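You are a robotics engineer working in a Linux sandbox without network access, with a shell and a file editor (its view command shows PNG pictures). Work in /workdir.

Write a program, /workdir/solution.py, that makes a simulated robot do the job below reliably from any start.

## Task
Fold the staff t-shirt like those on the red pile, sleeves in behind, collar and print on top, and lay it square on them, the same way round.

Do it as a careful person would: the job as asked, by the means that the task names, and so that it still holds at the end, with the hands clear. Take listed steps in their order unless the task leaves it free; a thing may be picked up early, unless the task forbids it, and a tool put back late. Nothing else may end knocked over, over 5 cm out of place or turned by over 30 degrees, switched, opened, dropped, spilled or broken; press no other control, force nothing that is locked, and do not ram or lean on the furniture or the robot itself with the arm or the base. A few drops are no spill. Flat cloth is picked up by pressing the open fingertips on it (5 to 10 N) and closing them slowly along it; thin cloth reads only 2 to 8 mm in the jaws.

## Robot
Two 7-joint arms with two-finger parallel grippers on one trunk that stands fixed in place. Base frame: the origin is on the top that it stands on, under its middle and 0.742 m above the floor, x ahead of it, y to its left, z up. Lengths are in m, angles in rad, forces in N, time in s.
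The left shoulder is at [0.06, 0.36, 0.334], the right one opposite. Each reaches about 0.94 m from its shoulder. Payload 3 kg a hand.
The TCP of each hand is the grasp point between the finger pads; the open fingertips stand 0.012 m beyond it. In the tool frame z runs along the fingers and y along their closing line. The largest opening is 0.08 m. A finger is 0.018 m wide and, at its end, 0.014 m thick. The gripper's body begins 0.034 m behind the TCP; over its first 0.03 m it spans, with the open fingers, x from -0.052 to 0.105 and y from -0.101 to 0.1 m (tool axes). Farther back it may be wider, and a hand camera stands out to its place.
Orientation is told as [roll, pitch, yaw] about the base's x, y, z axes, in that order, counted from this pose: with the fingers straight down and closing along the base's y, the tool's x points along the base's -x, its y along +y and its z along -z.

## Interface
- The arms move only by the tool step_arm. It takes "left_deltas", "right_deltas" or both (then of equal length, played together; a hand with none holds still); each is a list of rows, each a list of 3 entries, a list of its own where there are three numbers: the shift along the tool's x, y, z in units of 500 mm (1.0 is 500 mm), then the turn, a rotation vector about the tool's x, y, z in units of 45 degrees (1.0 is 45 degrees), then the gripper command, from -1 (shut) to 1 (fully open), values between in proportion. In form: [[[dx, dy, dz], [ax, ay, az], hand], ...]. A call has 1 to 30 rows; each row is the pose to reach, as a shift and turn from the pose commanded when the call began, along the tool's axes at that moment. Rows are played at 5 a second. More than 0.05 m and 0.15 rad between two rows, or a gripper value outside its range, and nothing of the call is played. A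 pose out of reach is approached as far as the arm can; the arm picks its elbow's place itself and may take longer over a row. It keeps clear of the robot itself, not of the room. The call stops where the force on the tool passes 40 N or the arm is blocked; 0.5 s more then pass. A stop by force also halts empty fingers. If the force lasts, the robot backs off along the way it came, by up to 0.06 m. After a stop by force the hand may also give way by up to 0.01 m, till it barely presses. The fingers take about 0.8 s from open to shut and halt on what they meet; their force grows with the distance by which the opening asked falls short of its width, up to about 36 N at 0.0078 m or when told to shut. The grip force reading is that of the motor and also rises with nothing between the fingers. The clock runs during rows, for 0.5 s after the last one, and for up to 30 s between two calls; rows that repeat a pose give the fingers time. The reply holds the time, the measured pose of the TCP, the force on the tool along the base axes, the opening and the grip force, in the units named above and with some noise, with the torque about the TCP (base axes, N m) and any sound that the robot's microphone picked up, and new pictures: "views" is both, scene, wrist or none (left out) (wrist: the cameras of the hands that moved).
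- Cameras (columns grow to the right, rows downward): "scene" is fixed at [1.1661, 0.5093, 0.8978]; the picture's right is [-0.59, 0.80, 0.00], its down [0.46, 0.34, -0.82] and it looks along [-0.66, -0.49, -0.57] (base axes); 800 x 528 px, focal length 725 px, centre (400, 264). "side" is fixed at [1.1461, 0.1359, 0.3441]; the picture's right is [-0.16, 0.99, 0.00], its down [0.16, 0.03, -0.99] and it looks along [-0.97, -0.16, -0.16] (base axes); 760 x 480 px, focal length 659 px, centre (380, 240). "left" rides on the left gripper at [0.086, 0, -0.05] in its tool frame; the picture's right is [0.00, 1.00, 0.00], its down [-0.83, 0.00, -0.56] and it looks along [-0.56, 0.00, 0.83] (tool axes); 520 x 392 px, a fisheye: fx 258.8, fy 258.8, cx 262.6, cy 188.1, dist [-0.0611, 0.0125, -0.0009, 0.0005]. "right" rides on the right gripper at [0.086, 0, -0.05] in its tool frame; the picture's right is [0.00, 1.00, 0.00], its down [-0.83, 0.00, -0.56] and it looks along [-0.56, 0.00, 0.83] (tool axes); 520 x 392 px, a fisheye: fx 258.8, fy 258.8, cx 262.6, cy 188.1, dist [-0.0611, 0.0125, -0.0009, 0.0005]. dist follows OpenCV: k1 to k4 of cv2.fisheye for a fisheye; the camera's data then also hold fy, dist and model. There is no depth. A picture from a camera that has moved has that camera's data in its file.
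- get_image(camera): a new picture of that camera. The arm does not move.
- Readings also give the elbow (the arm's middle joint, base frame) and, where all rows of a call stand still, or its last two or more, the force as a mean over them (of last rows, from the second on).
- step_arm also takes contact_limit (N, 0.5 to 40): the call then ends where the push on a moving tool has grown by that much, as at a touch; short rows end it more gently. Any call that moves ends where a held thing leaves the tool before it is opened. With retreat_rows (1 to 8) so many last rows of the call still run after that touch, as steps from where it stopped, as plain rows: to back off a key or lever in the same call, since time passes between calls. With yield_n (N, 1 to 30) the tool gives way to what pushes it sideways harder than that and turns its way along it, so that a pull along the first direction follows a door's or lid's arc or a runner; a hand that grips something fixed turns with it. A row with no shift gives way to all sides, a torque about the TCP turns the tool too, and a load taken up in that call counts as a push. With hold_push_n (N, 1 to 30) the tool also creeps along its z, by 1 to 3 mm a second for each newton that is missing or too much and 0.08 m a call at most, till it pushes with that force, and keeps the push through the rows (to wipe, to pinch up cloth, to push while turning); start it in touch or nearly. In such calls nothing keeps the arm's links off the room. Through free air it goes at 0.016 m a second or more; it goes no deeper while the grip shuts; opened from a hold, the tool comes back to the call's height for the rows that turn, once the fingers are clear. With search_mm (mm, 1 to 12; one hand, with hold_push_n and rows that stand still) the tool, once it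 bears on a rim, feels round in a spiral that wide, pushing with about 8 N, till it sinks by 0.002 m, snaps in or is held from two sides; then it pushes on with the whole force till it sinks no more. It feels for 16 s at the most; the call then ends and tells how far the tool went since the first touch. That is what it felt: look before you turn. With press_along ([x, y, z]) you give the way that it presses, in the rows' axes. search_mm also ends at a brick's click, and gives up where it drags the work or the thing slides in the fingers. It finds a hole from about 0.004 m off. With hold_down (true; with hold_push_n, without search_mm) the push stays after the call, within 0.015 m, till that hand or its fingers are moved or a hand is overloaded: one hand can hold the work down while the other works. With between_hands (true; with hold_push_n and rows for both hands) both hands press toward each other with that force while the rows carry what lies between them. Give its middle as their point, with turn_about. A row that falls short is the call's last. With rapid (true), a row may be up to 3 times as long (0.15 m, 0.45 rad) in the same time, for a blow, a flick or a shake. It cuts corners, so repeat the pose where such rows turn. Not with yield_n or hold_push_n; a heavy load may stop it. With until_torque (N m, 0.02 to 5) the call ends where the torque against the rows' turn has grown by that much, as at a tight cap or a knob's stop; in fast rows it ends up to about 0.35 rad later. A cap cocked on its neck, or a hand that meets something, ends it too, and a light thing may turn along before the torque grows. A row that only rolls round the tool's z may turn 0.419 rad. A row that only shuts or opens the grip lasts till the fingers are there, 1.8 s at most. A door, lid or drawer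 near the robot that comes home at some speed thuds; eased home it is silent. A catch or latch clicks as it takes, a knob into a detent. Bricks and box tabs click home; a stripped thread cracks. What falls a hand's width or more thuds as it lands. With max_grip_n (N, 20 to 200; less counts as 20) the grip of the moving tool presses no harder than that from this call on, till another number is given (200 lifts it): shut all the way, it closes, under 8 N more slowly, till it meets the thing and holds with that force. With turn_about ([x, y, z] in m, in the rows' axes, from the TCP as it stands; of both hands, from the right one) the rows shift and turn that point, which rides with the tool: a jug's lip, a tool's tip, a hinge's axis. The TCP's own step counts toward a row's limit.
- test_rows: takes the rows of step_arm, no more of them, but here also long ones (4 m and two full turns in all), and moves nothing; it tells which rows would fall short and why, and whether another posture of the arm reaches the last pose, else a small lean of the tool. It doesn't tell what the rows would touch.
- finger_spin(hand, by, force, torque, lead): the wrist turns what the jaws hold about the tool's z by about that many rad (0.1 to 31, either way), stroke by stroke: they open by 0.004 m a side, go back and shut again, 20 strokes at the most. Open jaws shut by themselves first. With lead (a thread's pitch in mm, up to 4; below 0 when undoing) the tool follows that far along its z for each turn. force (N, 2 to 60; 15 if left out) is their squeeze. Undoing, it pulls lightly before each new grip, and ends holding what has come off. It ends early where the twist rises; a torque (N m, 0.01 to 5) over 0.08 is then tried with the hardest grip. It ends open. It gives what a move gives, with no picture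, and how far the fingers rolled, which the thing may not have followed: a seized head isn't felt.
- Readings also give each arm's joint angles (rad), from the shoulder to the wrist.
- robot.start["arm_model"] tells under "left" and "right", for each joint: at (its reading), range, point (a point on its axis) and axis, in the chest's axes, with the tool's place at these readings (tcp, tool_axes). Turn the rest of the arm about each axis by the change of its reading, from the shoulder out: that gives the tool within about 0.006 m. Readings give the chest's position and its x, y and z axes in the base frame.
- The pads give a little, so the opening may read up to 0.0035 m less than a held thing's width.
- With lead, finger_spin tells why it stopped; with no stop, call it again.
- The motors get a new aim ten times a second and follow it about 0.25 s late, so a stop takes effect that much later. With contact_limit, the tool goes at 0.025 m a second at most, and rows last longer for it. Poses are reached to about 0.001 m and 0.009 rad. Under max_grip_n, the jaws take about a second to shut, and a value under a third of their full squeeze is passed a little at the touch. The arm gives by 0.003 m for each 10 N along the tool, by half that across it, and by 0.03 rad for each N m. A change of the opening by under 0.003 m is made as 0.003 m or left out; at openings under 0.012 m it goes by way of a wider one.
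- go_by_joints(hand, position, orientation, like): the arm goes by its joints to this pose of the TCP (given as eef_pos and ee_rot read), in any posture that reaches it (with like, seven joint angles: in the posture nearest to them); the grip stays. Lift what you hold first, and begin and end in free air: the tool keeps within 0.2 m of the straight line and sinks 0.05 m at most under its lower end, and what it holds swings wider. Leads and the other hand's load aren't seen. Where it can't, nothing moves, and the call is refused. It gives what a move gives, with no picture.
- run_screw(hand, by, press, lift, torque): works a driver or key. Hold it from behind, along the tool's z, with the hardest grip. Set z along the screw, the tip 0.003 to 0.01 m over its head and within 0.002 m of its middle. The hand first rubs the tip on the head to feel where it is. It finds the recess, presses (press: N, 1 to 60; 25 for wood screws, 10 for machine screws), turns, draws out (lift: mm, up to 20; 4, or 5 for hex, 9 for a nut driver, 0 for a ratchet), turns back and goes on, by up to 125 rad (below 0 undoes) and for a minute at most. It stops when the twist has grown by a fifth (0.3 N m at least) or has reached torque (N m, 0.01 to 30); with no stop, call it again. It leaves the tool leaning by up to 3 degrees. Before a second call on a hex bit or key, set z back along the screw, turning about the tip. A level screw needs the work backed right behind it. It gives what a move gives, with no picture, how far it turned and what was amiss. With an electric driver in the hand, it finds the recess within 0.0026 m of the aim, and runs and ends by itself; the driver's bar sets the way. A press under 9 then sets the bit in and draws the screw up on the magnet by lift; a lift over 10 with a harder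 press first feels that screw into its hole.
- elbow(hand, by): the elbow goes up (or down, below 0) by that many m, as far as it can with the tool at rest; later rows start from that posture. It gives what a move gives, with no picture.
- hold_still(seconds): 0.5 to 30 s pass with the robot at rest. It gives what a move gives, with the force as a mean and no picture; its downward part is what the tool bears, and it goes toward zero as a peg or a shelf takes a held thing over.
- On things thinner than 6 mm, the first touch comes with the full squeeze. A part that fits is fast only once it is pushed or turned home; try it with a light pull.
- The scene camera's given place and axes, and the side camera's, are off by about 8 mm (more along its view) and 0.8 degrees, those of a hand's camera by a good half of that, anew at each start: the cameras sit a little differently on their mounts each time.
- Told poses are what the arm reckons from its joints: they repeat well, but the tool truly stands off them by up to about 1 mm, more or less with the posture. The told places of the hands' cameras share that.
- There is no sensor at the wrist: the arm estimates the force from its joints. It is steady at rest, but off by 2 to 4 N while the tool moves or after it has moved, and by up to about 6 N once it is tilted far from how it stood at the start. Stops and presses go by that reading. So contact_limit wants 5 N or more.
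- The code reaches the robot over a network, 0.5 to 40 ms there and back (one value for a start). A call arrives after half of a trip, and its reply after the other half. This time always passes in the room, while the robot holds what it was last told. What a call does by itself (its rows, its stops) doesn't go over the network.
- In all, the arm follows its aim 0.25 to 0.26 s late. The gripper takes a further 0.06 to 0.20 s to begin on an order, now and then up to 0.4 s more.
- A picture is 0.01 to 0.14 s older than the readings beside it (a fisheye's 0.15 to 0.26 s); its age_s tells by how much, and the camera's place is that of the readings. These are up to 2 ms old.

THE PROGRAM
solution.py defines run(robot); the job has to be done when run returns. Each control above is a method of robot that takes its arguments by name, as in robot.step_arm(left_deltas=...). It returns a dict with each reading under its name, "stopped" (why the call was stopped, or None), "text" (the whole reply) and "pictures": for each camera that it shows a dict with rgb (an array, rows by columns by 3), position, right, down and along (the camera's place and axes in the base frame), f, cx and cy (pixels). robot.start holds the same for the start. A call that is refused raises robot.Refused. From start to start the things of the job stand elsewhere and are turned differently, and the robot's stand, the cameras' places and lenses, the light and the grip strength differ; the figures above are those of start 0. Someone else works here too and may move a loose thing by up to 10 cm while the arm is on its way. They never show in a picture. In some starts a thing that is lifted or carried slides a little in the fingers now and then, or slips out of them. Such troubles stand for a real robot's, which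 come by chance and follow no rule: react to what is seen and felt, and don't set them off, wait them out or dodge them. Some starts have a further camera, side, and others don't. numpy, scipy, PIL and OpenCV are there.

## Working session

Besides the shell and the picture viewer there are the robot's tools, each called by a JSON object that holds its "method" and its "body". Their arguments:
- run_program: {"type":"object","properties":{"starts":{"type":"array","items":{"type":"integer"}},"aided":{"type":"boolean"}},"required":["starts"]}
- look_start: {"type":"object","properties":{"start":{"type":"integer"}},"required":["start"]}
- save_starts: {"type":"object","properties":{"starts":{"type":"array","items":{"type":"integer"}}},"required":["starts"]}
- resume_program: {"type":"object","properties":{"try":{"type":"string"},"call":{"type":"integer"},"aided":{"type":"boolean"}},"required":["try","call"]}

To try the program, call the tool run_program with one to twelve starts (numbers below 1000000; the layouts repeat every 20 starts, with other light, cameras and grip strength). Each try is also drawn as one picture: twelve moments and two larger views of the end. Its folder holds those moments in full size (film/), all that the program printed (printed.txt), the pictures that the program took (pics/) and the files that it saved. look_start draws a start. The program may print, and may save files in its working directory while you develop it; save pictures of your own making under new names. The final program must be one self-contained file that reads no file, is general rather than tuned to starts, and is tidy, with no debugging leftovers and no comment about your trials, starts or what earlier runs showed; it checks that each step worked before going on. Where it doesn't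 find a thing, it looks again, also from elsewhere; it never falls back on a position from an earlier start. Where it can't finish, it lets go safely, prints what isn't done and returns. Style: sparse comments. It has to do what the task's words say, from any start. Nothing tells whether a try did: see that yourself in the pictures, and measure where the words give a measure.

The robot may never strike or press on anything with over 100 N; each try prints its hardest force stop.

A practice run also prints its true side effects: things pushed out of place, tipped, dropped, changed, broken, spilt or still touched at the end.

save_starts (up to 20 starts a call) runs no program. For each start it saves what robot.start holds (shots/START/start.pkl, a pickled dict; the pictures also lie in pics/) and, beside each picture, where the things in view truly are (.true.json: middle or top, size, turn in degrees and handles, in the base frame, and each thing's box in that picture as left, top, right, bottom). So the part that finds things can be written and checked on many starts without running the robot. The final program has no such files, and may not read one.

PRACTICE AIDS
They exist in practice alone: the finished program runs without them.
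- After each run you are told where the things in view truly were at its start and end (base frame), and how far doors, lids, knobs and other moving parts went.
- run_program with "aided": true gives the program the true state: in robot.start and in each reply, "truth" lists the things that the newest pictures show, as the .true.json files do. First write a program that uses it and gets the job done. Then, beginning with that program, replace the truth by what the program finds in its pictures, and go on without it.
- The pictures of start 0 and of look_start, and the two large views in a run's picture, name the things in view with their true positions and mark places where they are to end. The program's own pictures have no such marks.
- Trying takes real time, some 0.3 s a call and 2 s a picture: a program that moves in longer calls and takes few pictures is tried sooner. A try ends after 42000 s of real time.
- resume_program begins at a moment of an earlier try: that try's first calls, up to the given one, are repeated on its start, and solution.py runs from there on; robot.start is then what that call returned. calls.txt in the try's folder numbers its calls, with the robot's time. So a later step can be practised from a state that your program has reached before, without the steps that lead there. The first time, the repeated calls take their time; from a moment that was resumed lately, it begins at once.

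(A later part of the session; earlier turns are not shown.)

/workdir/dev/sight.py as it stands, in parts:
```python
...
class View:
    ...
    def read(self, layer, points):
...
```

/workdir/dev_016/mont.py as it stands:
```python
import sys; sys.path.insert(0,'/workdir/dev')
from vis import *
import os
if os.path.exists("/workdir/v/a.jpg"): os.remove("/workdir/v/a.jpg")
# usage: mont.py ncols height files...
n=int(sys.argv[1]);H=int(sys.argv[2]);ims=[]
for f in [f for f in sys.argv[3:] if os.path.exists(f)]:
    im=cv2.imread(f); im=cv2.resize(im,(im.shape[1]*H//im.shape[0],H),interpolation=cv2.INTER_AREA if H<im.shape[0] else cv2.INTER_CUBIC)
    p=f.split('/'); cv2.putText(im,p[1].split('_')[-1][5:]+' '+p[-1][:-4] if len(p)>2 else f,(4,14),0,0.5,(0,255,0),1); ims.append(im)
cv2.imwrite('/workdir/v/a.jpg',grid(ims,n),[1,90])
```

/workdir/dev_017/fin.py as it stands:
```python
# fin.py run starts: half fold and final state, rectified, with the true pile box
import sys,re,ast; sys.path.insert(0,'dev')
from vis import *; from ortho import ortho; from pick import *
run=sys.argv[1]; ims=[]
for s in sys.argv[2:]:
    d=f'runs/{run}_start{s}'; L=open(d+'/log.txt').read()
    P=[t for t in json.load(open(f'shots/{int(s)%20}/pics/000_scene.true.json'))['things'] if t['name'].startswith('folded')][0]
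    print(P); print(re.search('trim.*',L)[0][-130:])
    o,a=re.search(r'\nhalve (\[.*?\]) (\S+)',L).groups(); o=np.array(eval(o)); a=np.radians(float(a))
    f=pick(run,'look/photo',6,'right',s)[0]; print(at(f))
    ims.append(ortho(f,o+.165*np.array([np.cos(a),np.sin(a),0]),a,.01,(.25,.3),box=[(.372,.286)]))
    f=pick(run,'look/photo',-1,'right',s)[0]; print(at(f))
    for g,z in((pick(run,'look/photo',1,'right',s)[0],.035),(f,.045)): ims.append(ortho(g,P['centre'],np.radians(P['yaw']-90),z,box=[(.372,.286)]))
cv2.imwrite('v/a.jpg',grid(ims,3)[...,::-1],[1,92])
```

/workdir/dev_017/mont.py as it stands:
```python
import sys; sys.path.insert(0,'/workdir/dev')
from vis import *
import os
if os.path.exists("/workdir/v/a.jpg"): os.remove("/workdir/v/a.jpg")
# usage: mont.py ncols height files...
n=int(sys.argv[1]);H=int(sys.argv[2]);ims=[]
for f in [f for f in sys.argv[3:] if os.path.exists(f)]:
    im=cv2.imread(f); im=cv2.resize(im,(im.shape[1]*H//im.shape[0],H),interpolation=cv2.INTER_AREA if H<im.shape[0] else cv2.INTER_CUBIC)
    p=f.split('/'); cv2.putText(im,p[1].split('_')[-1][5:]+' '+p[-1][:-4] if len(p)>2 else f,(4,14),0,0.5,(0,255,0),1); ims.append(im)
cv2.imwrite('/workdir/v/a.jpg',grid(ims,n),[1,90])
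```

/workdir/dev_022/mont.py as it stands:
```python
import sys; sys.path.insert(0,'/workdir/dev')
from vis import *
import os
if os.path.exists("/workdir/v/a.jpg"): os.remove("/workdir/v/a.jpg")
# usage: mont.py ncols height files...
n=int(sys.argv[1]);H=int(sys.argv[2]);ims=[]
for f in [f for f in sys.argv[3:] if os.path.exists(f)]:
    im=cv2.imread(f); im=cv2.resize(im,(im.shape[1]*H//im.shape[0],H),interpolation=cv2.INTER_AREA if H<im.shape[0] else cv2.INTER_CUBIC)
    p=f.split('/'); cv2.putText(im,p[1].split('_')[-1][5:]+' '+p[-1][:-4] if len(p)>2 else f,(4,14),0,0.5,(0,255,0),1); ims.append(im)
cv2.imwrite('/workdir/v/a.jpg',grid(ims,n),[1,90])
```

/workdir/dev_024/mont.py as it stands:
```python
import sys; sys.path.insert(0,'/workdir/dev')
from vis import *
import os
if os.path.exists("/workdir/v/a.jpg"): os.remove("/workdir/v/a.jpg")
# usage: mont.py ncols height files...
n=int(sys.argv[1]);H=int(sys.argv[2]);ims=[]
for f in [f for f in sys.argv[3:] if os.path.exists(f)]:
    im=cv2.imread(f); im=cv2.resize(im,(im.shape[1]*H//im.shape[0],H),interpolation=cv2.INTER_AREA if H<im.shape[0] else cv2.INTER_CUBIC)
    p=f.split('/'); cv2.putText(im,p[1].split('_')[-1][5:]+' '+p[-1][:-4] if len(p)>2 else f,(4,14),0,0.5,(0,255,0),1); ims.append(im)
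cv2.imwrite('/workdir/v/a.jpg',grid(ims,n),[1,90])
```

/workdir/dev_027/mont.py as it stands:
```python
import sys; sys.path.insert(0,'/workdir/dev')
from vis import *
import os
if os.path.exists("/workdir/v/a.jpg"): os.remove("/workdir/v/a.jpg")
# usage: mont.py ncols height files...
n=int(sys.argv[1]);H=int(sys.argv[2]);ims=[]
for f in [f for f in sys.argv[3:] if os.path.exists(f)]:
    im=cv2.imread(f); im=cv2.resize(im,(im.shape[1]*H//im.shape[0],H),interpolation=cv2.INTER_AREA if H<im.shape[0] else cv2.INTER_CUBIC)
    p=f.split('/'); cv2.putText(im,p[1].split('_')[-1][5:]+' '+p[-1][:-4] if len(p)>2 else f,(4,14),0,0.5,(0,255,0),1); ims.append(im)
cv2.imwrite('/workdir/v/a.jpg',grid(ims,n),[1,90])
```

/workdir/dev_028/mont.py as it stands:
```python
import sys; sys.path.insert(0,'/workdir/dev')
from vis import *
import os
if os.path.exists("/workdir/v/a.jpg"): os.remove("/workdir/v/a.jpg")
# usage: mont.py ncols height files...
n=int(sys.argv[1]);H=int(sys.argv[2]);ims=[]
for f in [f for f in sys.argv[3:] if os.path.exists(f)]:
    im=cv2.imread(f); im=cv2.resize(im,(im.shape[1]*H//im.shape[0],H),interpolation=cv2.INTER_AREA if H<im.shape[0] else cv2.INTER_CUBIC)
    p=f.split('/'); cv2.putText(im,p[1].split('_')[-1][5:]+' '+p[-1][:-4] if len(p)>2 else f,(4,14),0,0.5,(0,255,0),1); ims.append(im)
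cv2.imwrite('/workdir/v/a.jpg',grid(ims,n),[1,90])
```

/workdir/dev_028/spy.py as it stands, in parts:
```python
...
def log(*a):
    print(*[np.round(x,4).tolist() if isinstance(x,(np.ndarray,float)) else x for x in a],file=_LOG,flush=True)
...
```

View /workdir/v/a.jpg

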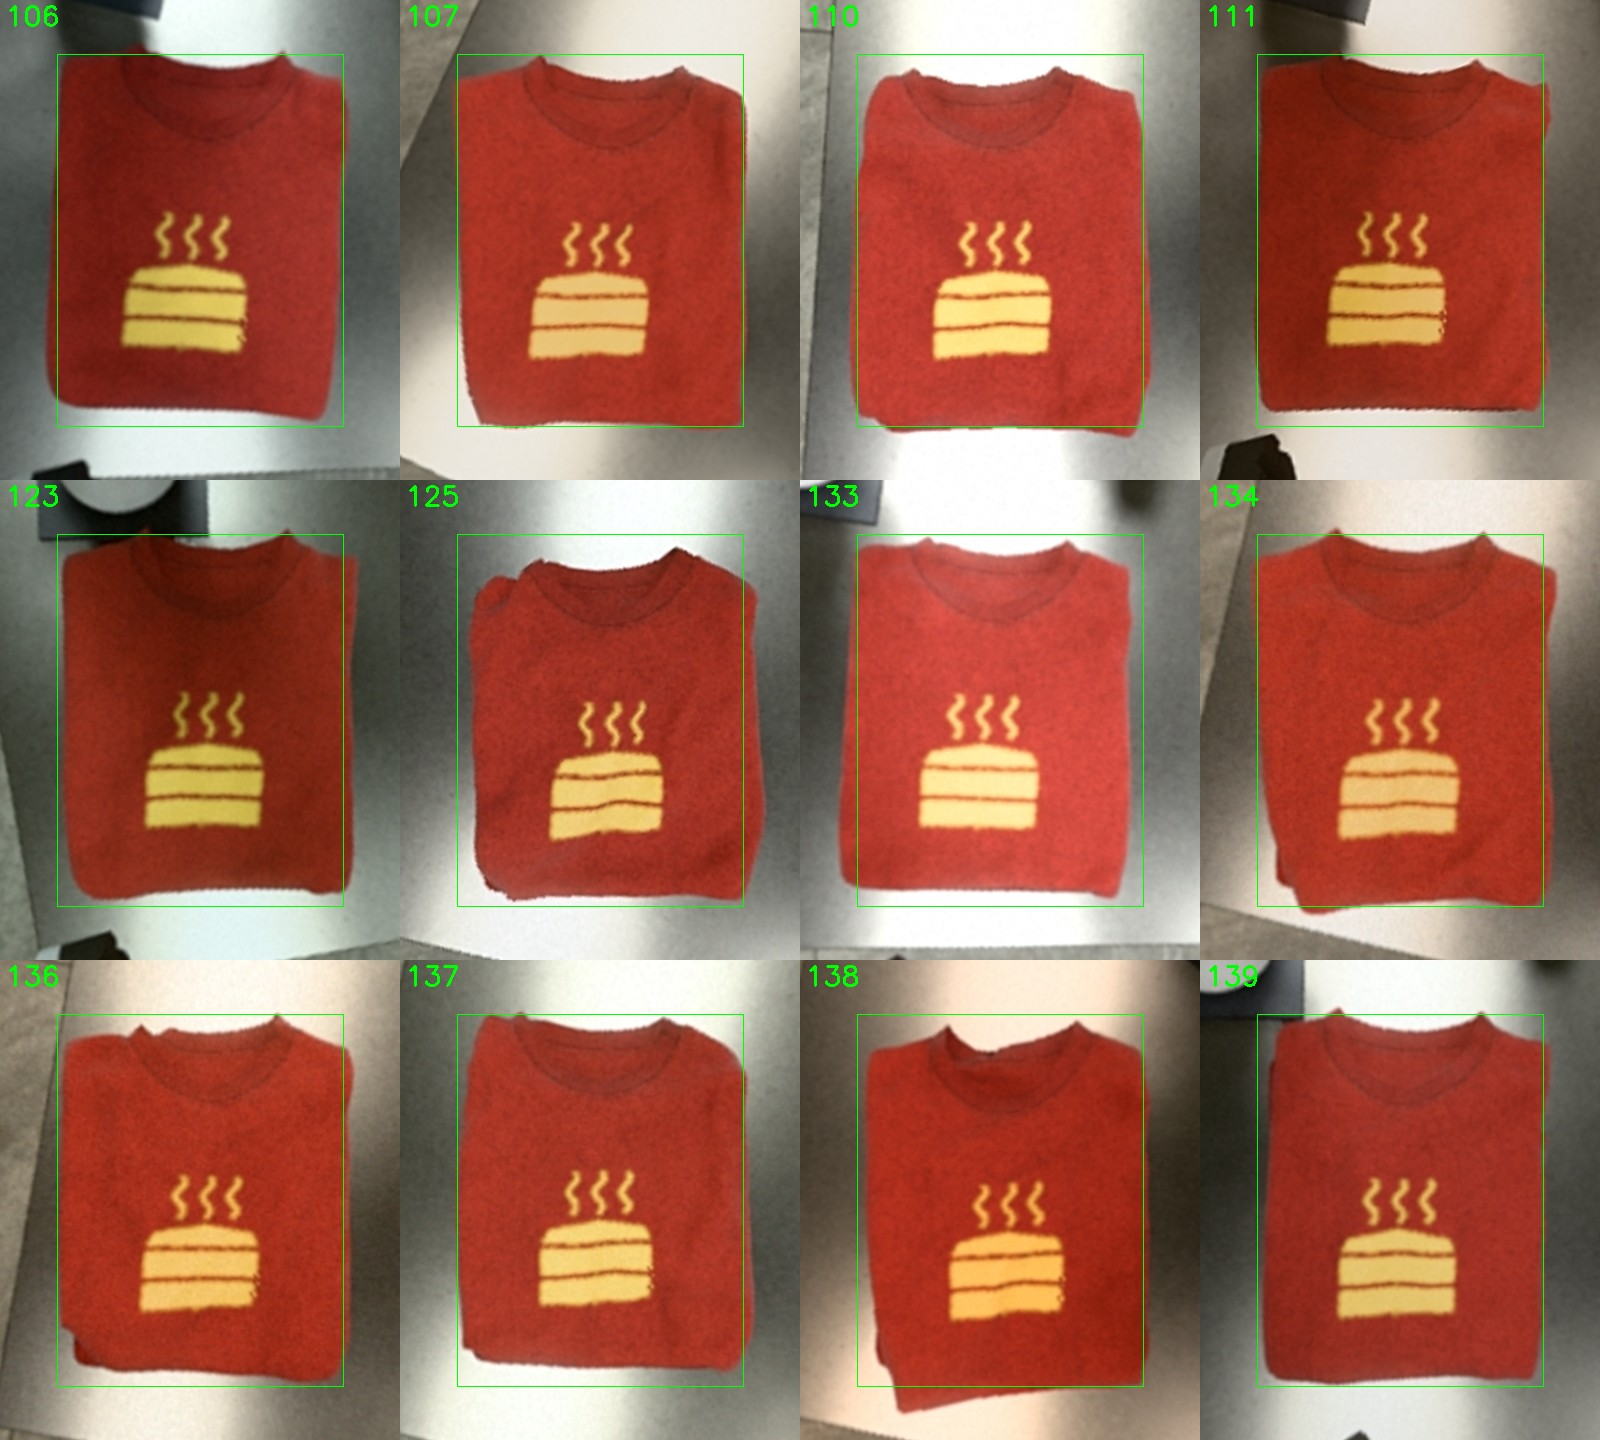

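```bash
cd /workdir && grep -vE "^   (truth)" runs/029_start134/log.txt | awk '/^# 27 /,/^# 38 /' | cut -c1-330; python3 dev/fin.py 029 half 138 134 125 136 137 106
```

```text
# 27 release_sleeve/set_jaws t 72.5 l[0.452, 0.257, 0.018] w0.0798   
   state ([0.487, 0.408, -0.183, 2.501, -0.117, 0.487, -0.89], [-0.9, 2.1, 2.5]) ([0.051, -0.161, 0.675, 2.004, 0.241, 1.625, 0.349], [-1.6, 2.2, 0.3]) real 23.5
# 28 look/photograph t 76.4 l[0.359, 0.692, 0.358] w0.0798 r[0.357, -0.024, 0.396] w0.0801 ['scene', 'right', 'left']  
   state ([-0.141, -0.41, -0.635, 2.347, -0.257, 1.14, -0.93], [0.2, 2.0, 1.3]) ([0.051, -0.161, 0.675, 2.004, 0.241, 1.625, 0.349], [-1.6, 2.7, -0.1]) real 28.3
collar 0.7857
neck [0.2442, -0.0239, -0.0055] -10.6586 [-0.0276, 0.0061] [0.3297, 0.1707, 0.0] [0.2533, -0.2351, 0.0]
pinch {'left': ([0.344, 0.16, -0.006], 2.51, 0.0, -0.16, 0.0), 'right': ([0.271, -0.231, -0.006], 0.25, -0.47, 0.56, 0.01)}
# 29 take_shoulders/pinch t 80.8 l[0.344, 0.161, 0.144] w0.0798   
   state ([1.171, -0.155, -0.693, 2.763, 0.354, 0.726, -3.58], [-2.4, 3.6, 3.5]) ([0.052, -0.161, 0.675, 2.004, 0.241, 1.625, 0.349], [-1.7, 2.8, -0.1]) real 2.8
# 30 take_shoulders/pinch t 82.4 l[0.344, 0.161, 0.036] w0.0499   
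   state ([1.187, 0.276, -0.466, 2.744, 0.436, 0.333, -3.477], [-0.6, -0.4, 3.3]) ([0.052, -0.161, 0.674, 2.004, 0.241, 1.625, 0.349], [-2.0, 3.5, -0.4]) real 1.1
# 31 pinch/touch t 84.6 l[0.344, 0.16, 0.012] w0.0499  stopped in row 8 (left hand): the force on the tool changed by as much as was asked; the commanded pose now lies on the row's line, as far along as the tool got 
   state ([0.916, 0.342, -0.215, 2.724, 0.349, 0.248, -3.417], [0.6, -1.8, 3.5]) ([0.052, -0.161, 0.674, 2.004, 0.241, 1.625, 0.349], [-2.1, 3.4, -0.5]) real 24.3
# 32 take_shoulders/pinch t 86.9 r[0.284, -0.229, 0.145] w0.0801   
   state ([0.916, 0.342, -0.216, 2.726, 0.349, 0.25, -3.417], [0.0, -1.5, 2.6]) ([-0.108, -0.141, 0.499, 2.759, 0.332, 1.143, 0.34], [-2.5, 1.9, -1.1]) real 42.3
# 33 take_shoulders/pinch t 89.0 r[0.278, -0.232, 0.037] w0.0499   
   state ([0.916, 0.342, -0.215, 2.724, 0.349, 0.25, -3.417], [0.1, -0.8, 2.6]) ([-0.099, 0.215, 0.459, 2.829, 0.354, 0.628, 0.243], [-2.6, 1.8, -0.5]) real 38.2
# 34 pinch/touch t 91.1 r[0.28, -0.231, 0.013] w0.0499  stopped in row 8 (right hand): the force on the tool changed by as much as was asked; the commanded pose now lies on the row's line, as far along as the tool got 
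   state ([0.916, 0.34, -0.216, 2.726, 0.347, 0.25, -3.417], [0.3, -0.2, 1.3]) ([-0.093, 0.321, 0.431, 2.803, 0.309, 0.546, 0.258], [0.3, -1.7, 36.0]) real 38.3
# 35 pinch/set_jaws t 91.8 l[0.344, 0.161, 0.013] w0.0398 r[0.28, -0.231, 0.013] w0.0296 ['scene', 'right', 'left'] stopped in row 1 (right hand): the force on the tool passed its limit at 51 N (the readings are from after the stop); the commanded pose is now the measured one 
   state ([0.916, 0.34, -0.216, 2.726, 0.347, 0.25, -3.416], [0.2, -0.4, 1.1]) ([-0.093, 0.321, 0.433, 2.803, 0.311, 0.546, 0.257], [-0.9, 1.7, 10.8]) real 13.9
# 36 pinch/set_jaws t 93.1 l[0.344, 0.16, 0.012] w0.0036 r[0.28, -0.231, 0.014] w0.0034 ['scene', 'right', 'left']  
   state ([0.915, 0.34, -0.215, 2.726, 0.347, 0.248, -3.417], [-0.4, -1.0, 2.5]) ([-0.094, 0.319, 0.435, 2.803, 0.312, 0.548, 0.253], [-2.3, 1.8, 2.0]) real 26.3
flips {'left': 3.141592653589793, 'right': 0}
halve [0.26, -0.22, -0.0055] 30.0
# 37 fold_shirt/halve t 96.4 l[0.265, 0.035, 0.684] w0.0034 r[0.461, -0.302, 0.684] w0.0034   
   state ([0.744, -0.332, 0.182, 1.477, 0.066, 1.988, -1.676], [-0.5, -1.7, 0.4]) ([0.079, -0.26, 0.047, 1.415, 0.012, 1.984, -0.394], [-2.6, 2.3, -1.8]) real 56.6
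# 38 fold_shirt/halve t 98.8 l[0.17, -0.02, 0.665] w0.0034 r[0.366, -0.357, 0.666] w0.0034 ['scene']  
```

View /workdir/v/a.jpg

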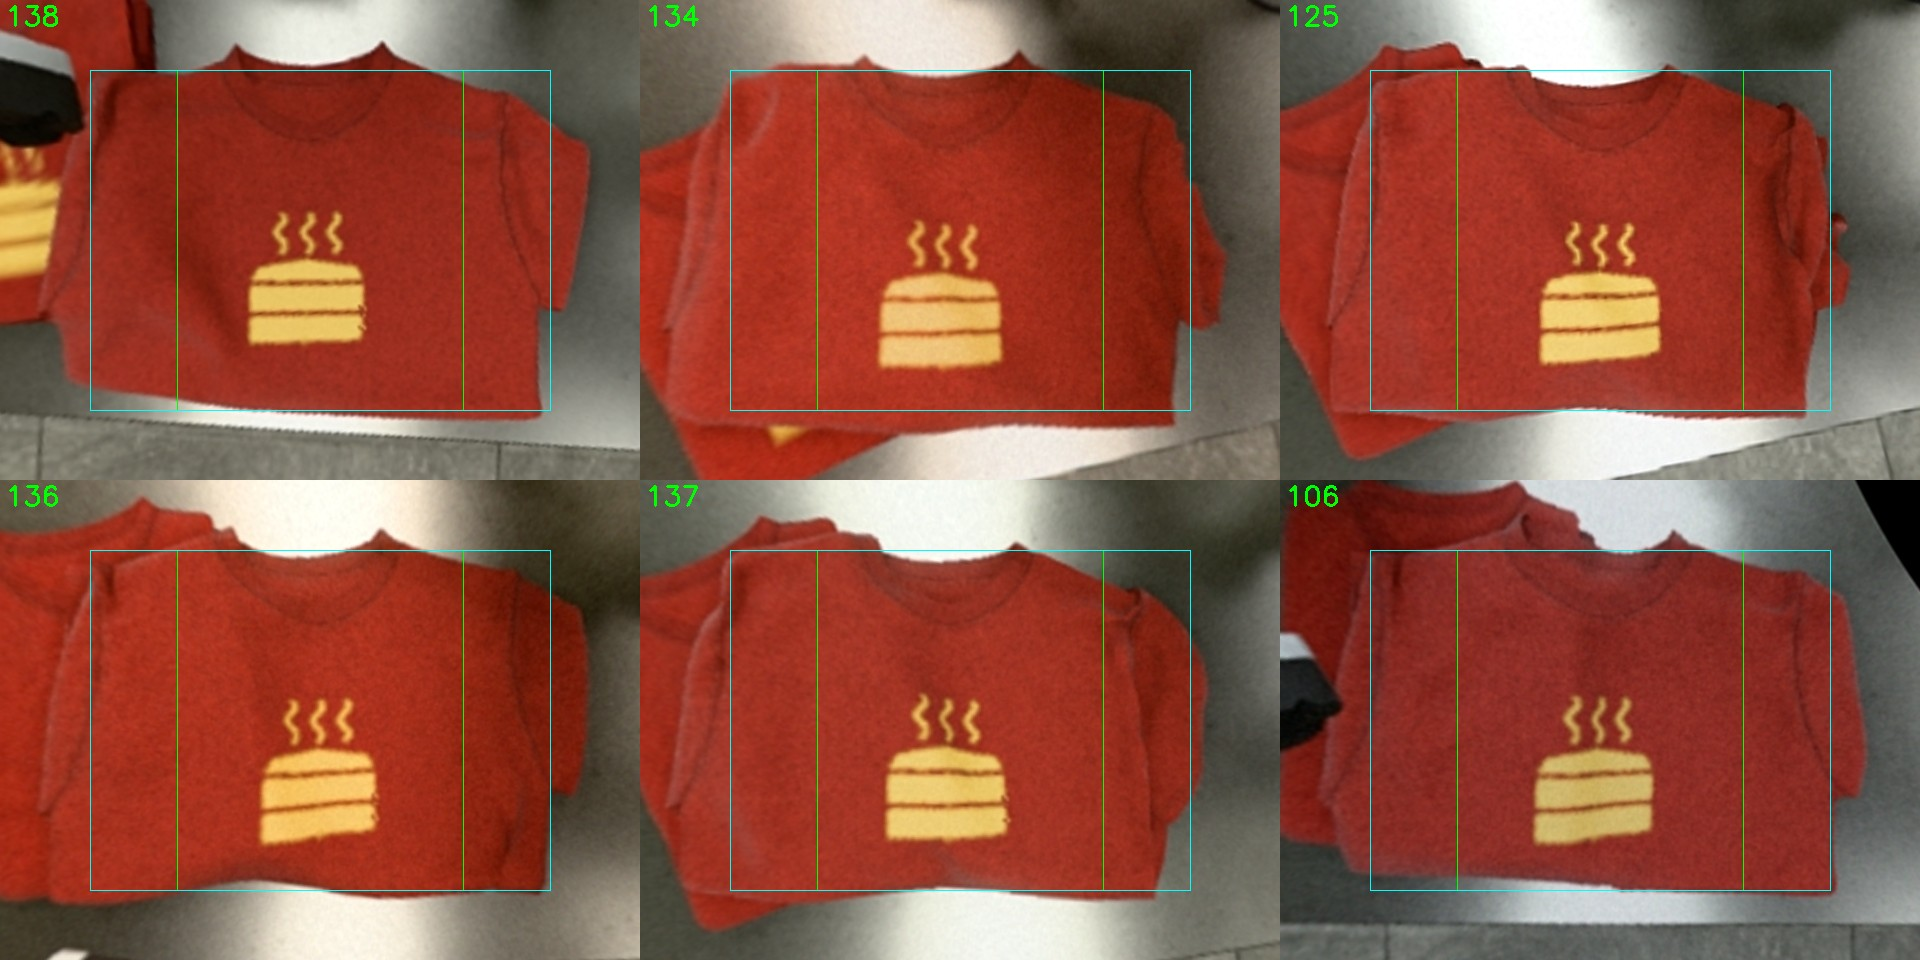

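```bash
cd /workdir && cat > /tmp/h.py <<'E'
import re,glob,numpy as np
out=[]
for d in sorted(glob.glob('runs/02[2-9]_start*')):
    L=open(d+'/log.txt').read()
    for m in re.finditer(r'# (\d+) (\S+) t .*\n   state (\(.*?\]\)) (\(.*?\]\))',L):
        for h,s in zip('lr',m.groups()[2:]):
            f=np.linalg.norm(eval(s)[1])
            if f>16: out.append(f'{d[5:8]}:{d.split("start")[1]}#{m[1]} {m[2].split("/")[1]} {h} {f:.0f}')
print(*out,sep='; ')
E
python3 /tmp/h.py; for s in 138 134 125; do grep -E "^crease|lay_on|follow" runs/029_start$s/log.txt | cut -c1-150;  grep -E "^pinch" runs/029_start$s/log.txt | tail -1; done
```

```text
crease [0.2786, -0.1016, -0.0068] 0.1729 [-0.0057, -0.018] 0.358 [0.335, 0.35, 0.357] 0.2396
# 58 fold_shirt/lay_on_pile t 156.3 l[0.548, 0.09, 0.331] w0.0072 r[0.347, -0.054, 0.33] w0.0058 ['scene']  
# 59 fold_shirt/lay_on_pile t 160.3 l[0.454, -0.003, 0.571] w0.0072 r[0.276, -0.175, 0.57] w0.0058 ['scene', 'right', 'left']  
# 60 follow_pile/photograph t 162.0 r[0.274, -0.175, 0.571] w0.0058 ['scene', 'right']  
follow (array([-0.0084,  0.0034]), np.float64(-0.048860333285636284))
# 61 fold_shirt/lay_on_pile t 163.6 l[0.508, -0.061, 0.571] w0.0072 r[0.329, -0.234, 0.57] w0.0058   
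# 62 fold_shirt/lay_on_pile t 166.3 l[0.553, -0.11, 0.547] w0.0072 r[0.374, -0.281, 0.545] w0.0058   
# 63 fold_shirt/lay_on_pile t 170.0 l[0.721, -0.292, 0.322] w0.0072 r[0.533, -0.453, 0.319] w0.0058 ['scene', 'right', 'left']  
# 64 fold_shirt/lay_on_pile t 174.5 l[0.534, -0.092, 0.068] w0.0068 r[0.354, -0.262, 0.066] w0.0058 ['scene', 'right', 'left']  
# 65 lay_on_pile/set_jaws t 175.7 l[0.534, -0.093, 0.068] w0.0349 r[0.354, -0.262, 0.066] w0.0346   
# 66 fold_shirt/lay_on_pile t 177.2 l[0.543, -0.045, 0.118] w0.0349 r[0.356, -0.221, 0.122] w0.0346   
pinch {'right': ([0.265, 0.064, -0.007], 0.61, 0.0, -0.04, 0.0), 'left': ([0.464, 0.204, -0.007], 3.76, 0.0, -0.12, 0.0)}
crease [0.267, -0.2443, -0.0055] 0.4148 [0.0049, -0.0165] 0.357 [0.41, 0.36, 0.357] 0.2494
# 53 fold_shirt/lay_on_pile t 141.9 l[0.55, -0.078, 0.33] w0.006 r[0.331, -0.208, 0.332] w0.0068 ['scene']  
# 54 fold_shirt/lay_on_pile t 145.1 l[0.415, -0.016, 0.571] w0.006 r[0.279, -0.229, 0.571] w0.0068 ['scene', 'right', 'left']  
# 55 follow_pile/photograph t 146.1 r[0.279, -0.229, 0.572] w0.0068 ['scene', 'right']  
follow (array([-0.0051,  0.0008]), np.float64(0.6820165483546139))
# 56 fold_shirt/lay_on_pile t 147.9 l[0.484, -0.059, 0.571] w0.006 r[0.346, -0.274, 0.571] w0.0068   
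# 57 fold_shirt/lay_on_pile t 149.9 l[0.538, -0.095, 0.546] w0.006 r[0.4, -0.308, 0.546] w0.0068   
# 58 fold_shirt/lay_on_pile t 153.7 l[0.752, -0.236, 0.32] w0.0057 r[0.596, -0.437, 0.32] w0.0068 ['scene', 'right', 'left']  
# 59 fold_shirt/lay_on_pile t 158.1 l[0.514, -0.08, 0.067] w0.0057 r[0.375, -0.295, 0.068] w0.0068 ['scene', 'right', 'left']  
# 60 lay_on_pile/set_jaws t 160.0 l[0.514, -0.08, 0.066] w0.0348 r[0.375, -0.295, 0.068] w0.0346   
# 61 fold_shirt/lay_on_pile t 161.4 l[0.516, -0.029, 0.115] w0.0348 r[0.373, -0.246, 0.118] w0.0346   
pinch {'right': ([0.259, -0.083, -0.006], 0.53, 0.0, 0.2, 0.0), 'left': ([0.477, 0.045, -0.006], 3.67, 0.0, -0.28, 0.01)}
crease [0.2899, -0.2328, -0.0104] 1.3484 [0.0145, -0.0121] 0.341 [0.338, 0.328, 0.341] 0.2361
# 57 fold_shirt/lay_on_pile t 163.5 l[0.556, -0.069, 0.325] w0.008 r[0.348, -0.2, 0.327] w0.0067 ['scene']  
# 58 fold_shirt/lay_on_pile t 166.9 l[0.4, -0.057, 0.566] w0.0078 r[0.269, -0.267, 0.567] w0.0067 ['scene', 'right', 'left']  
# 59 follow_pile/photograph t 167.9 r[0.269, -0.267, 0.567] w0.0067 ['scene', 'right']  
follow (array([-0.0056,  0.0042]), np.float64(-0.1734418323544503))
# 60 fold_shirt/lay_on_pile t 169.5 l[0.467, -0.101, 0.567] w0.0078 r[0.336, -0.311, 0.566] w0.0067   
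# 61 fold_shirt/lay_on_pile t 171.4 l[0.522, -0.136, 0.541] w0.0078 r[0.391, -0.346, 0.54] w0.0067   
# 62 fold_shirt/lay_on_pile t 175.2 l[0.735, -0.276, 0.316] w0.0076 r[0.586, -0.475, 0.314] w0.0067 ['scene', 'right', 'left']  
# 63 fold_shirt/lay_on_pile t 180.5 l[0.499, -0.123, 0.061] w0.0074 r[0.365, -0.331, 0.062] w0.0067 ['scene', 'right', 'left']  
# 64 lay_on_pile/set_jaws t 182.2 l[0.499, -0.123, 0.062] w0.0354 r[0.365, -0.332, 0.062] w0.0347   
# 65 fold_shirt/lay_on_pile t 183.6 l[0.478, -0.078, 0.112] w0.0354 r[0.379, -0.295, 0.12] w0.0347   
pinch {'right': ([0.273, -0.076, -0.01], 0.55, 0.0, 0.08, 0.0), 'left': ([0.481, 0.051, -0.01], 3.69, 0.0, -0.16, 0.0)}Traceback (most recent call last):
  File "/tmp/h.py", line 8, in <module>
    if f>16: out.append(f'{d[5:8]}:{d.split("start")[1]}#{m[1]} {m[2].split("/")[1]} {h} {f:.0f}')
                                                                 ~~~~~~~~~~~~~~~^^^
IndexError: list index out of range
```

```bash
cd /workdir && sed -i 's/split("\/")\[1\]/split("\/")[-1]/' /tmp/h.py && python3 /tmp/h.py | cut -c1-2500; d=runs/029_start138; e=runs/029_start134; python3 dev/mont.py 4 330 $d/c060_right.png $d/c063_right.png $d/c063_left.png $d/c064_left.png $e/c055_right.png $e/c058_right.png $e/c058_left.png $e/c059_left.png $d/c060_scene.png $d/c063_scene.png $d/c064_scene.png $e/c058_scene.png
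```

```text
027:62#34 touch r 30; 027:62#170 let_go l 18; 027:62#170 let_go r 22; 027:62#171 raise_elbows l 18; 027:62#171 raise_elbows r 21; 027:62#172 let_go l 18; 027:62#172 let_go r 21; 027:62#173 let_go l 17; 027:62#173 let_go r 21; 027:62#174 let_go l 18; 027:62#174 let_go r 21; 027:62#175 let_go l 17; 027:62#175 let_go r 21; 027:62#176 let_go l 17; 027:62#176 let_go r 21; 027:62#177 let_go l 18; 027:62#177 let_go r 21; 028:111#127 pinch l 34; 029:134#34 touch r 36
```

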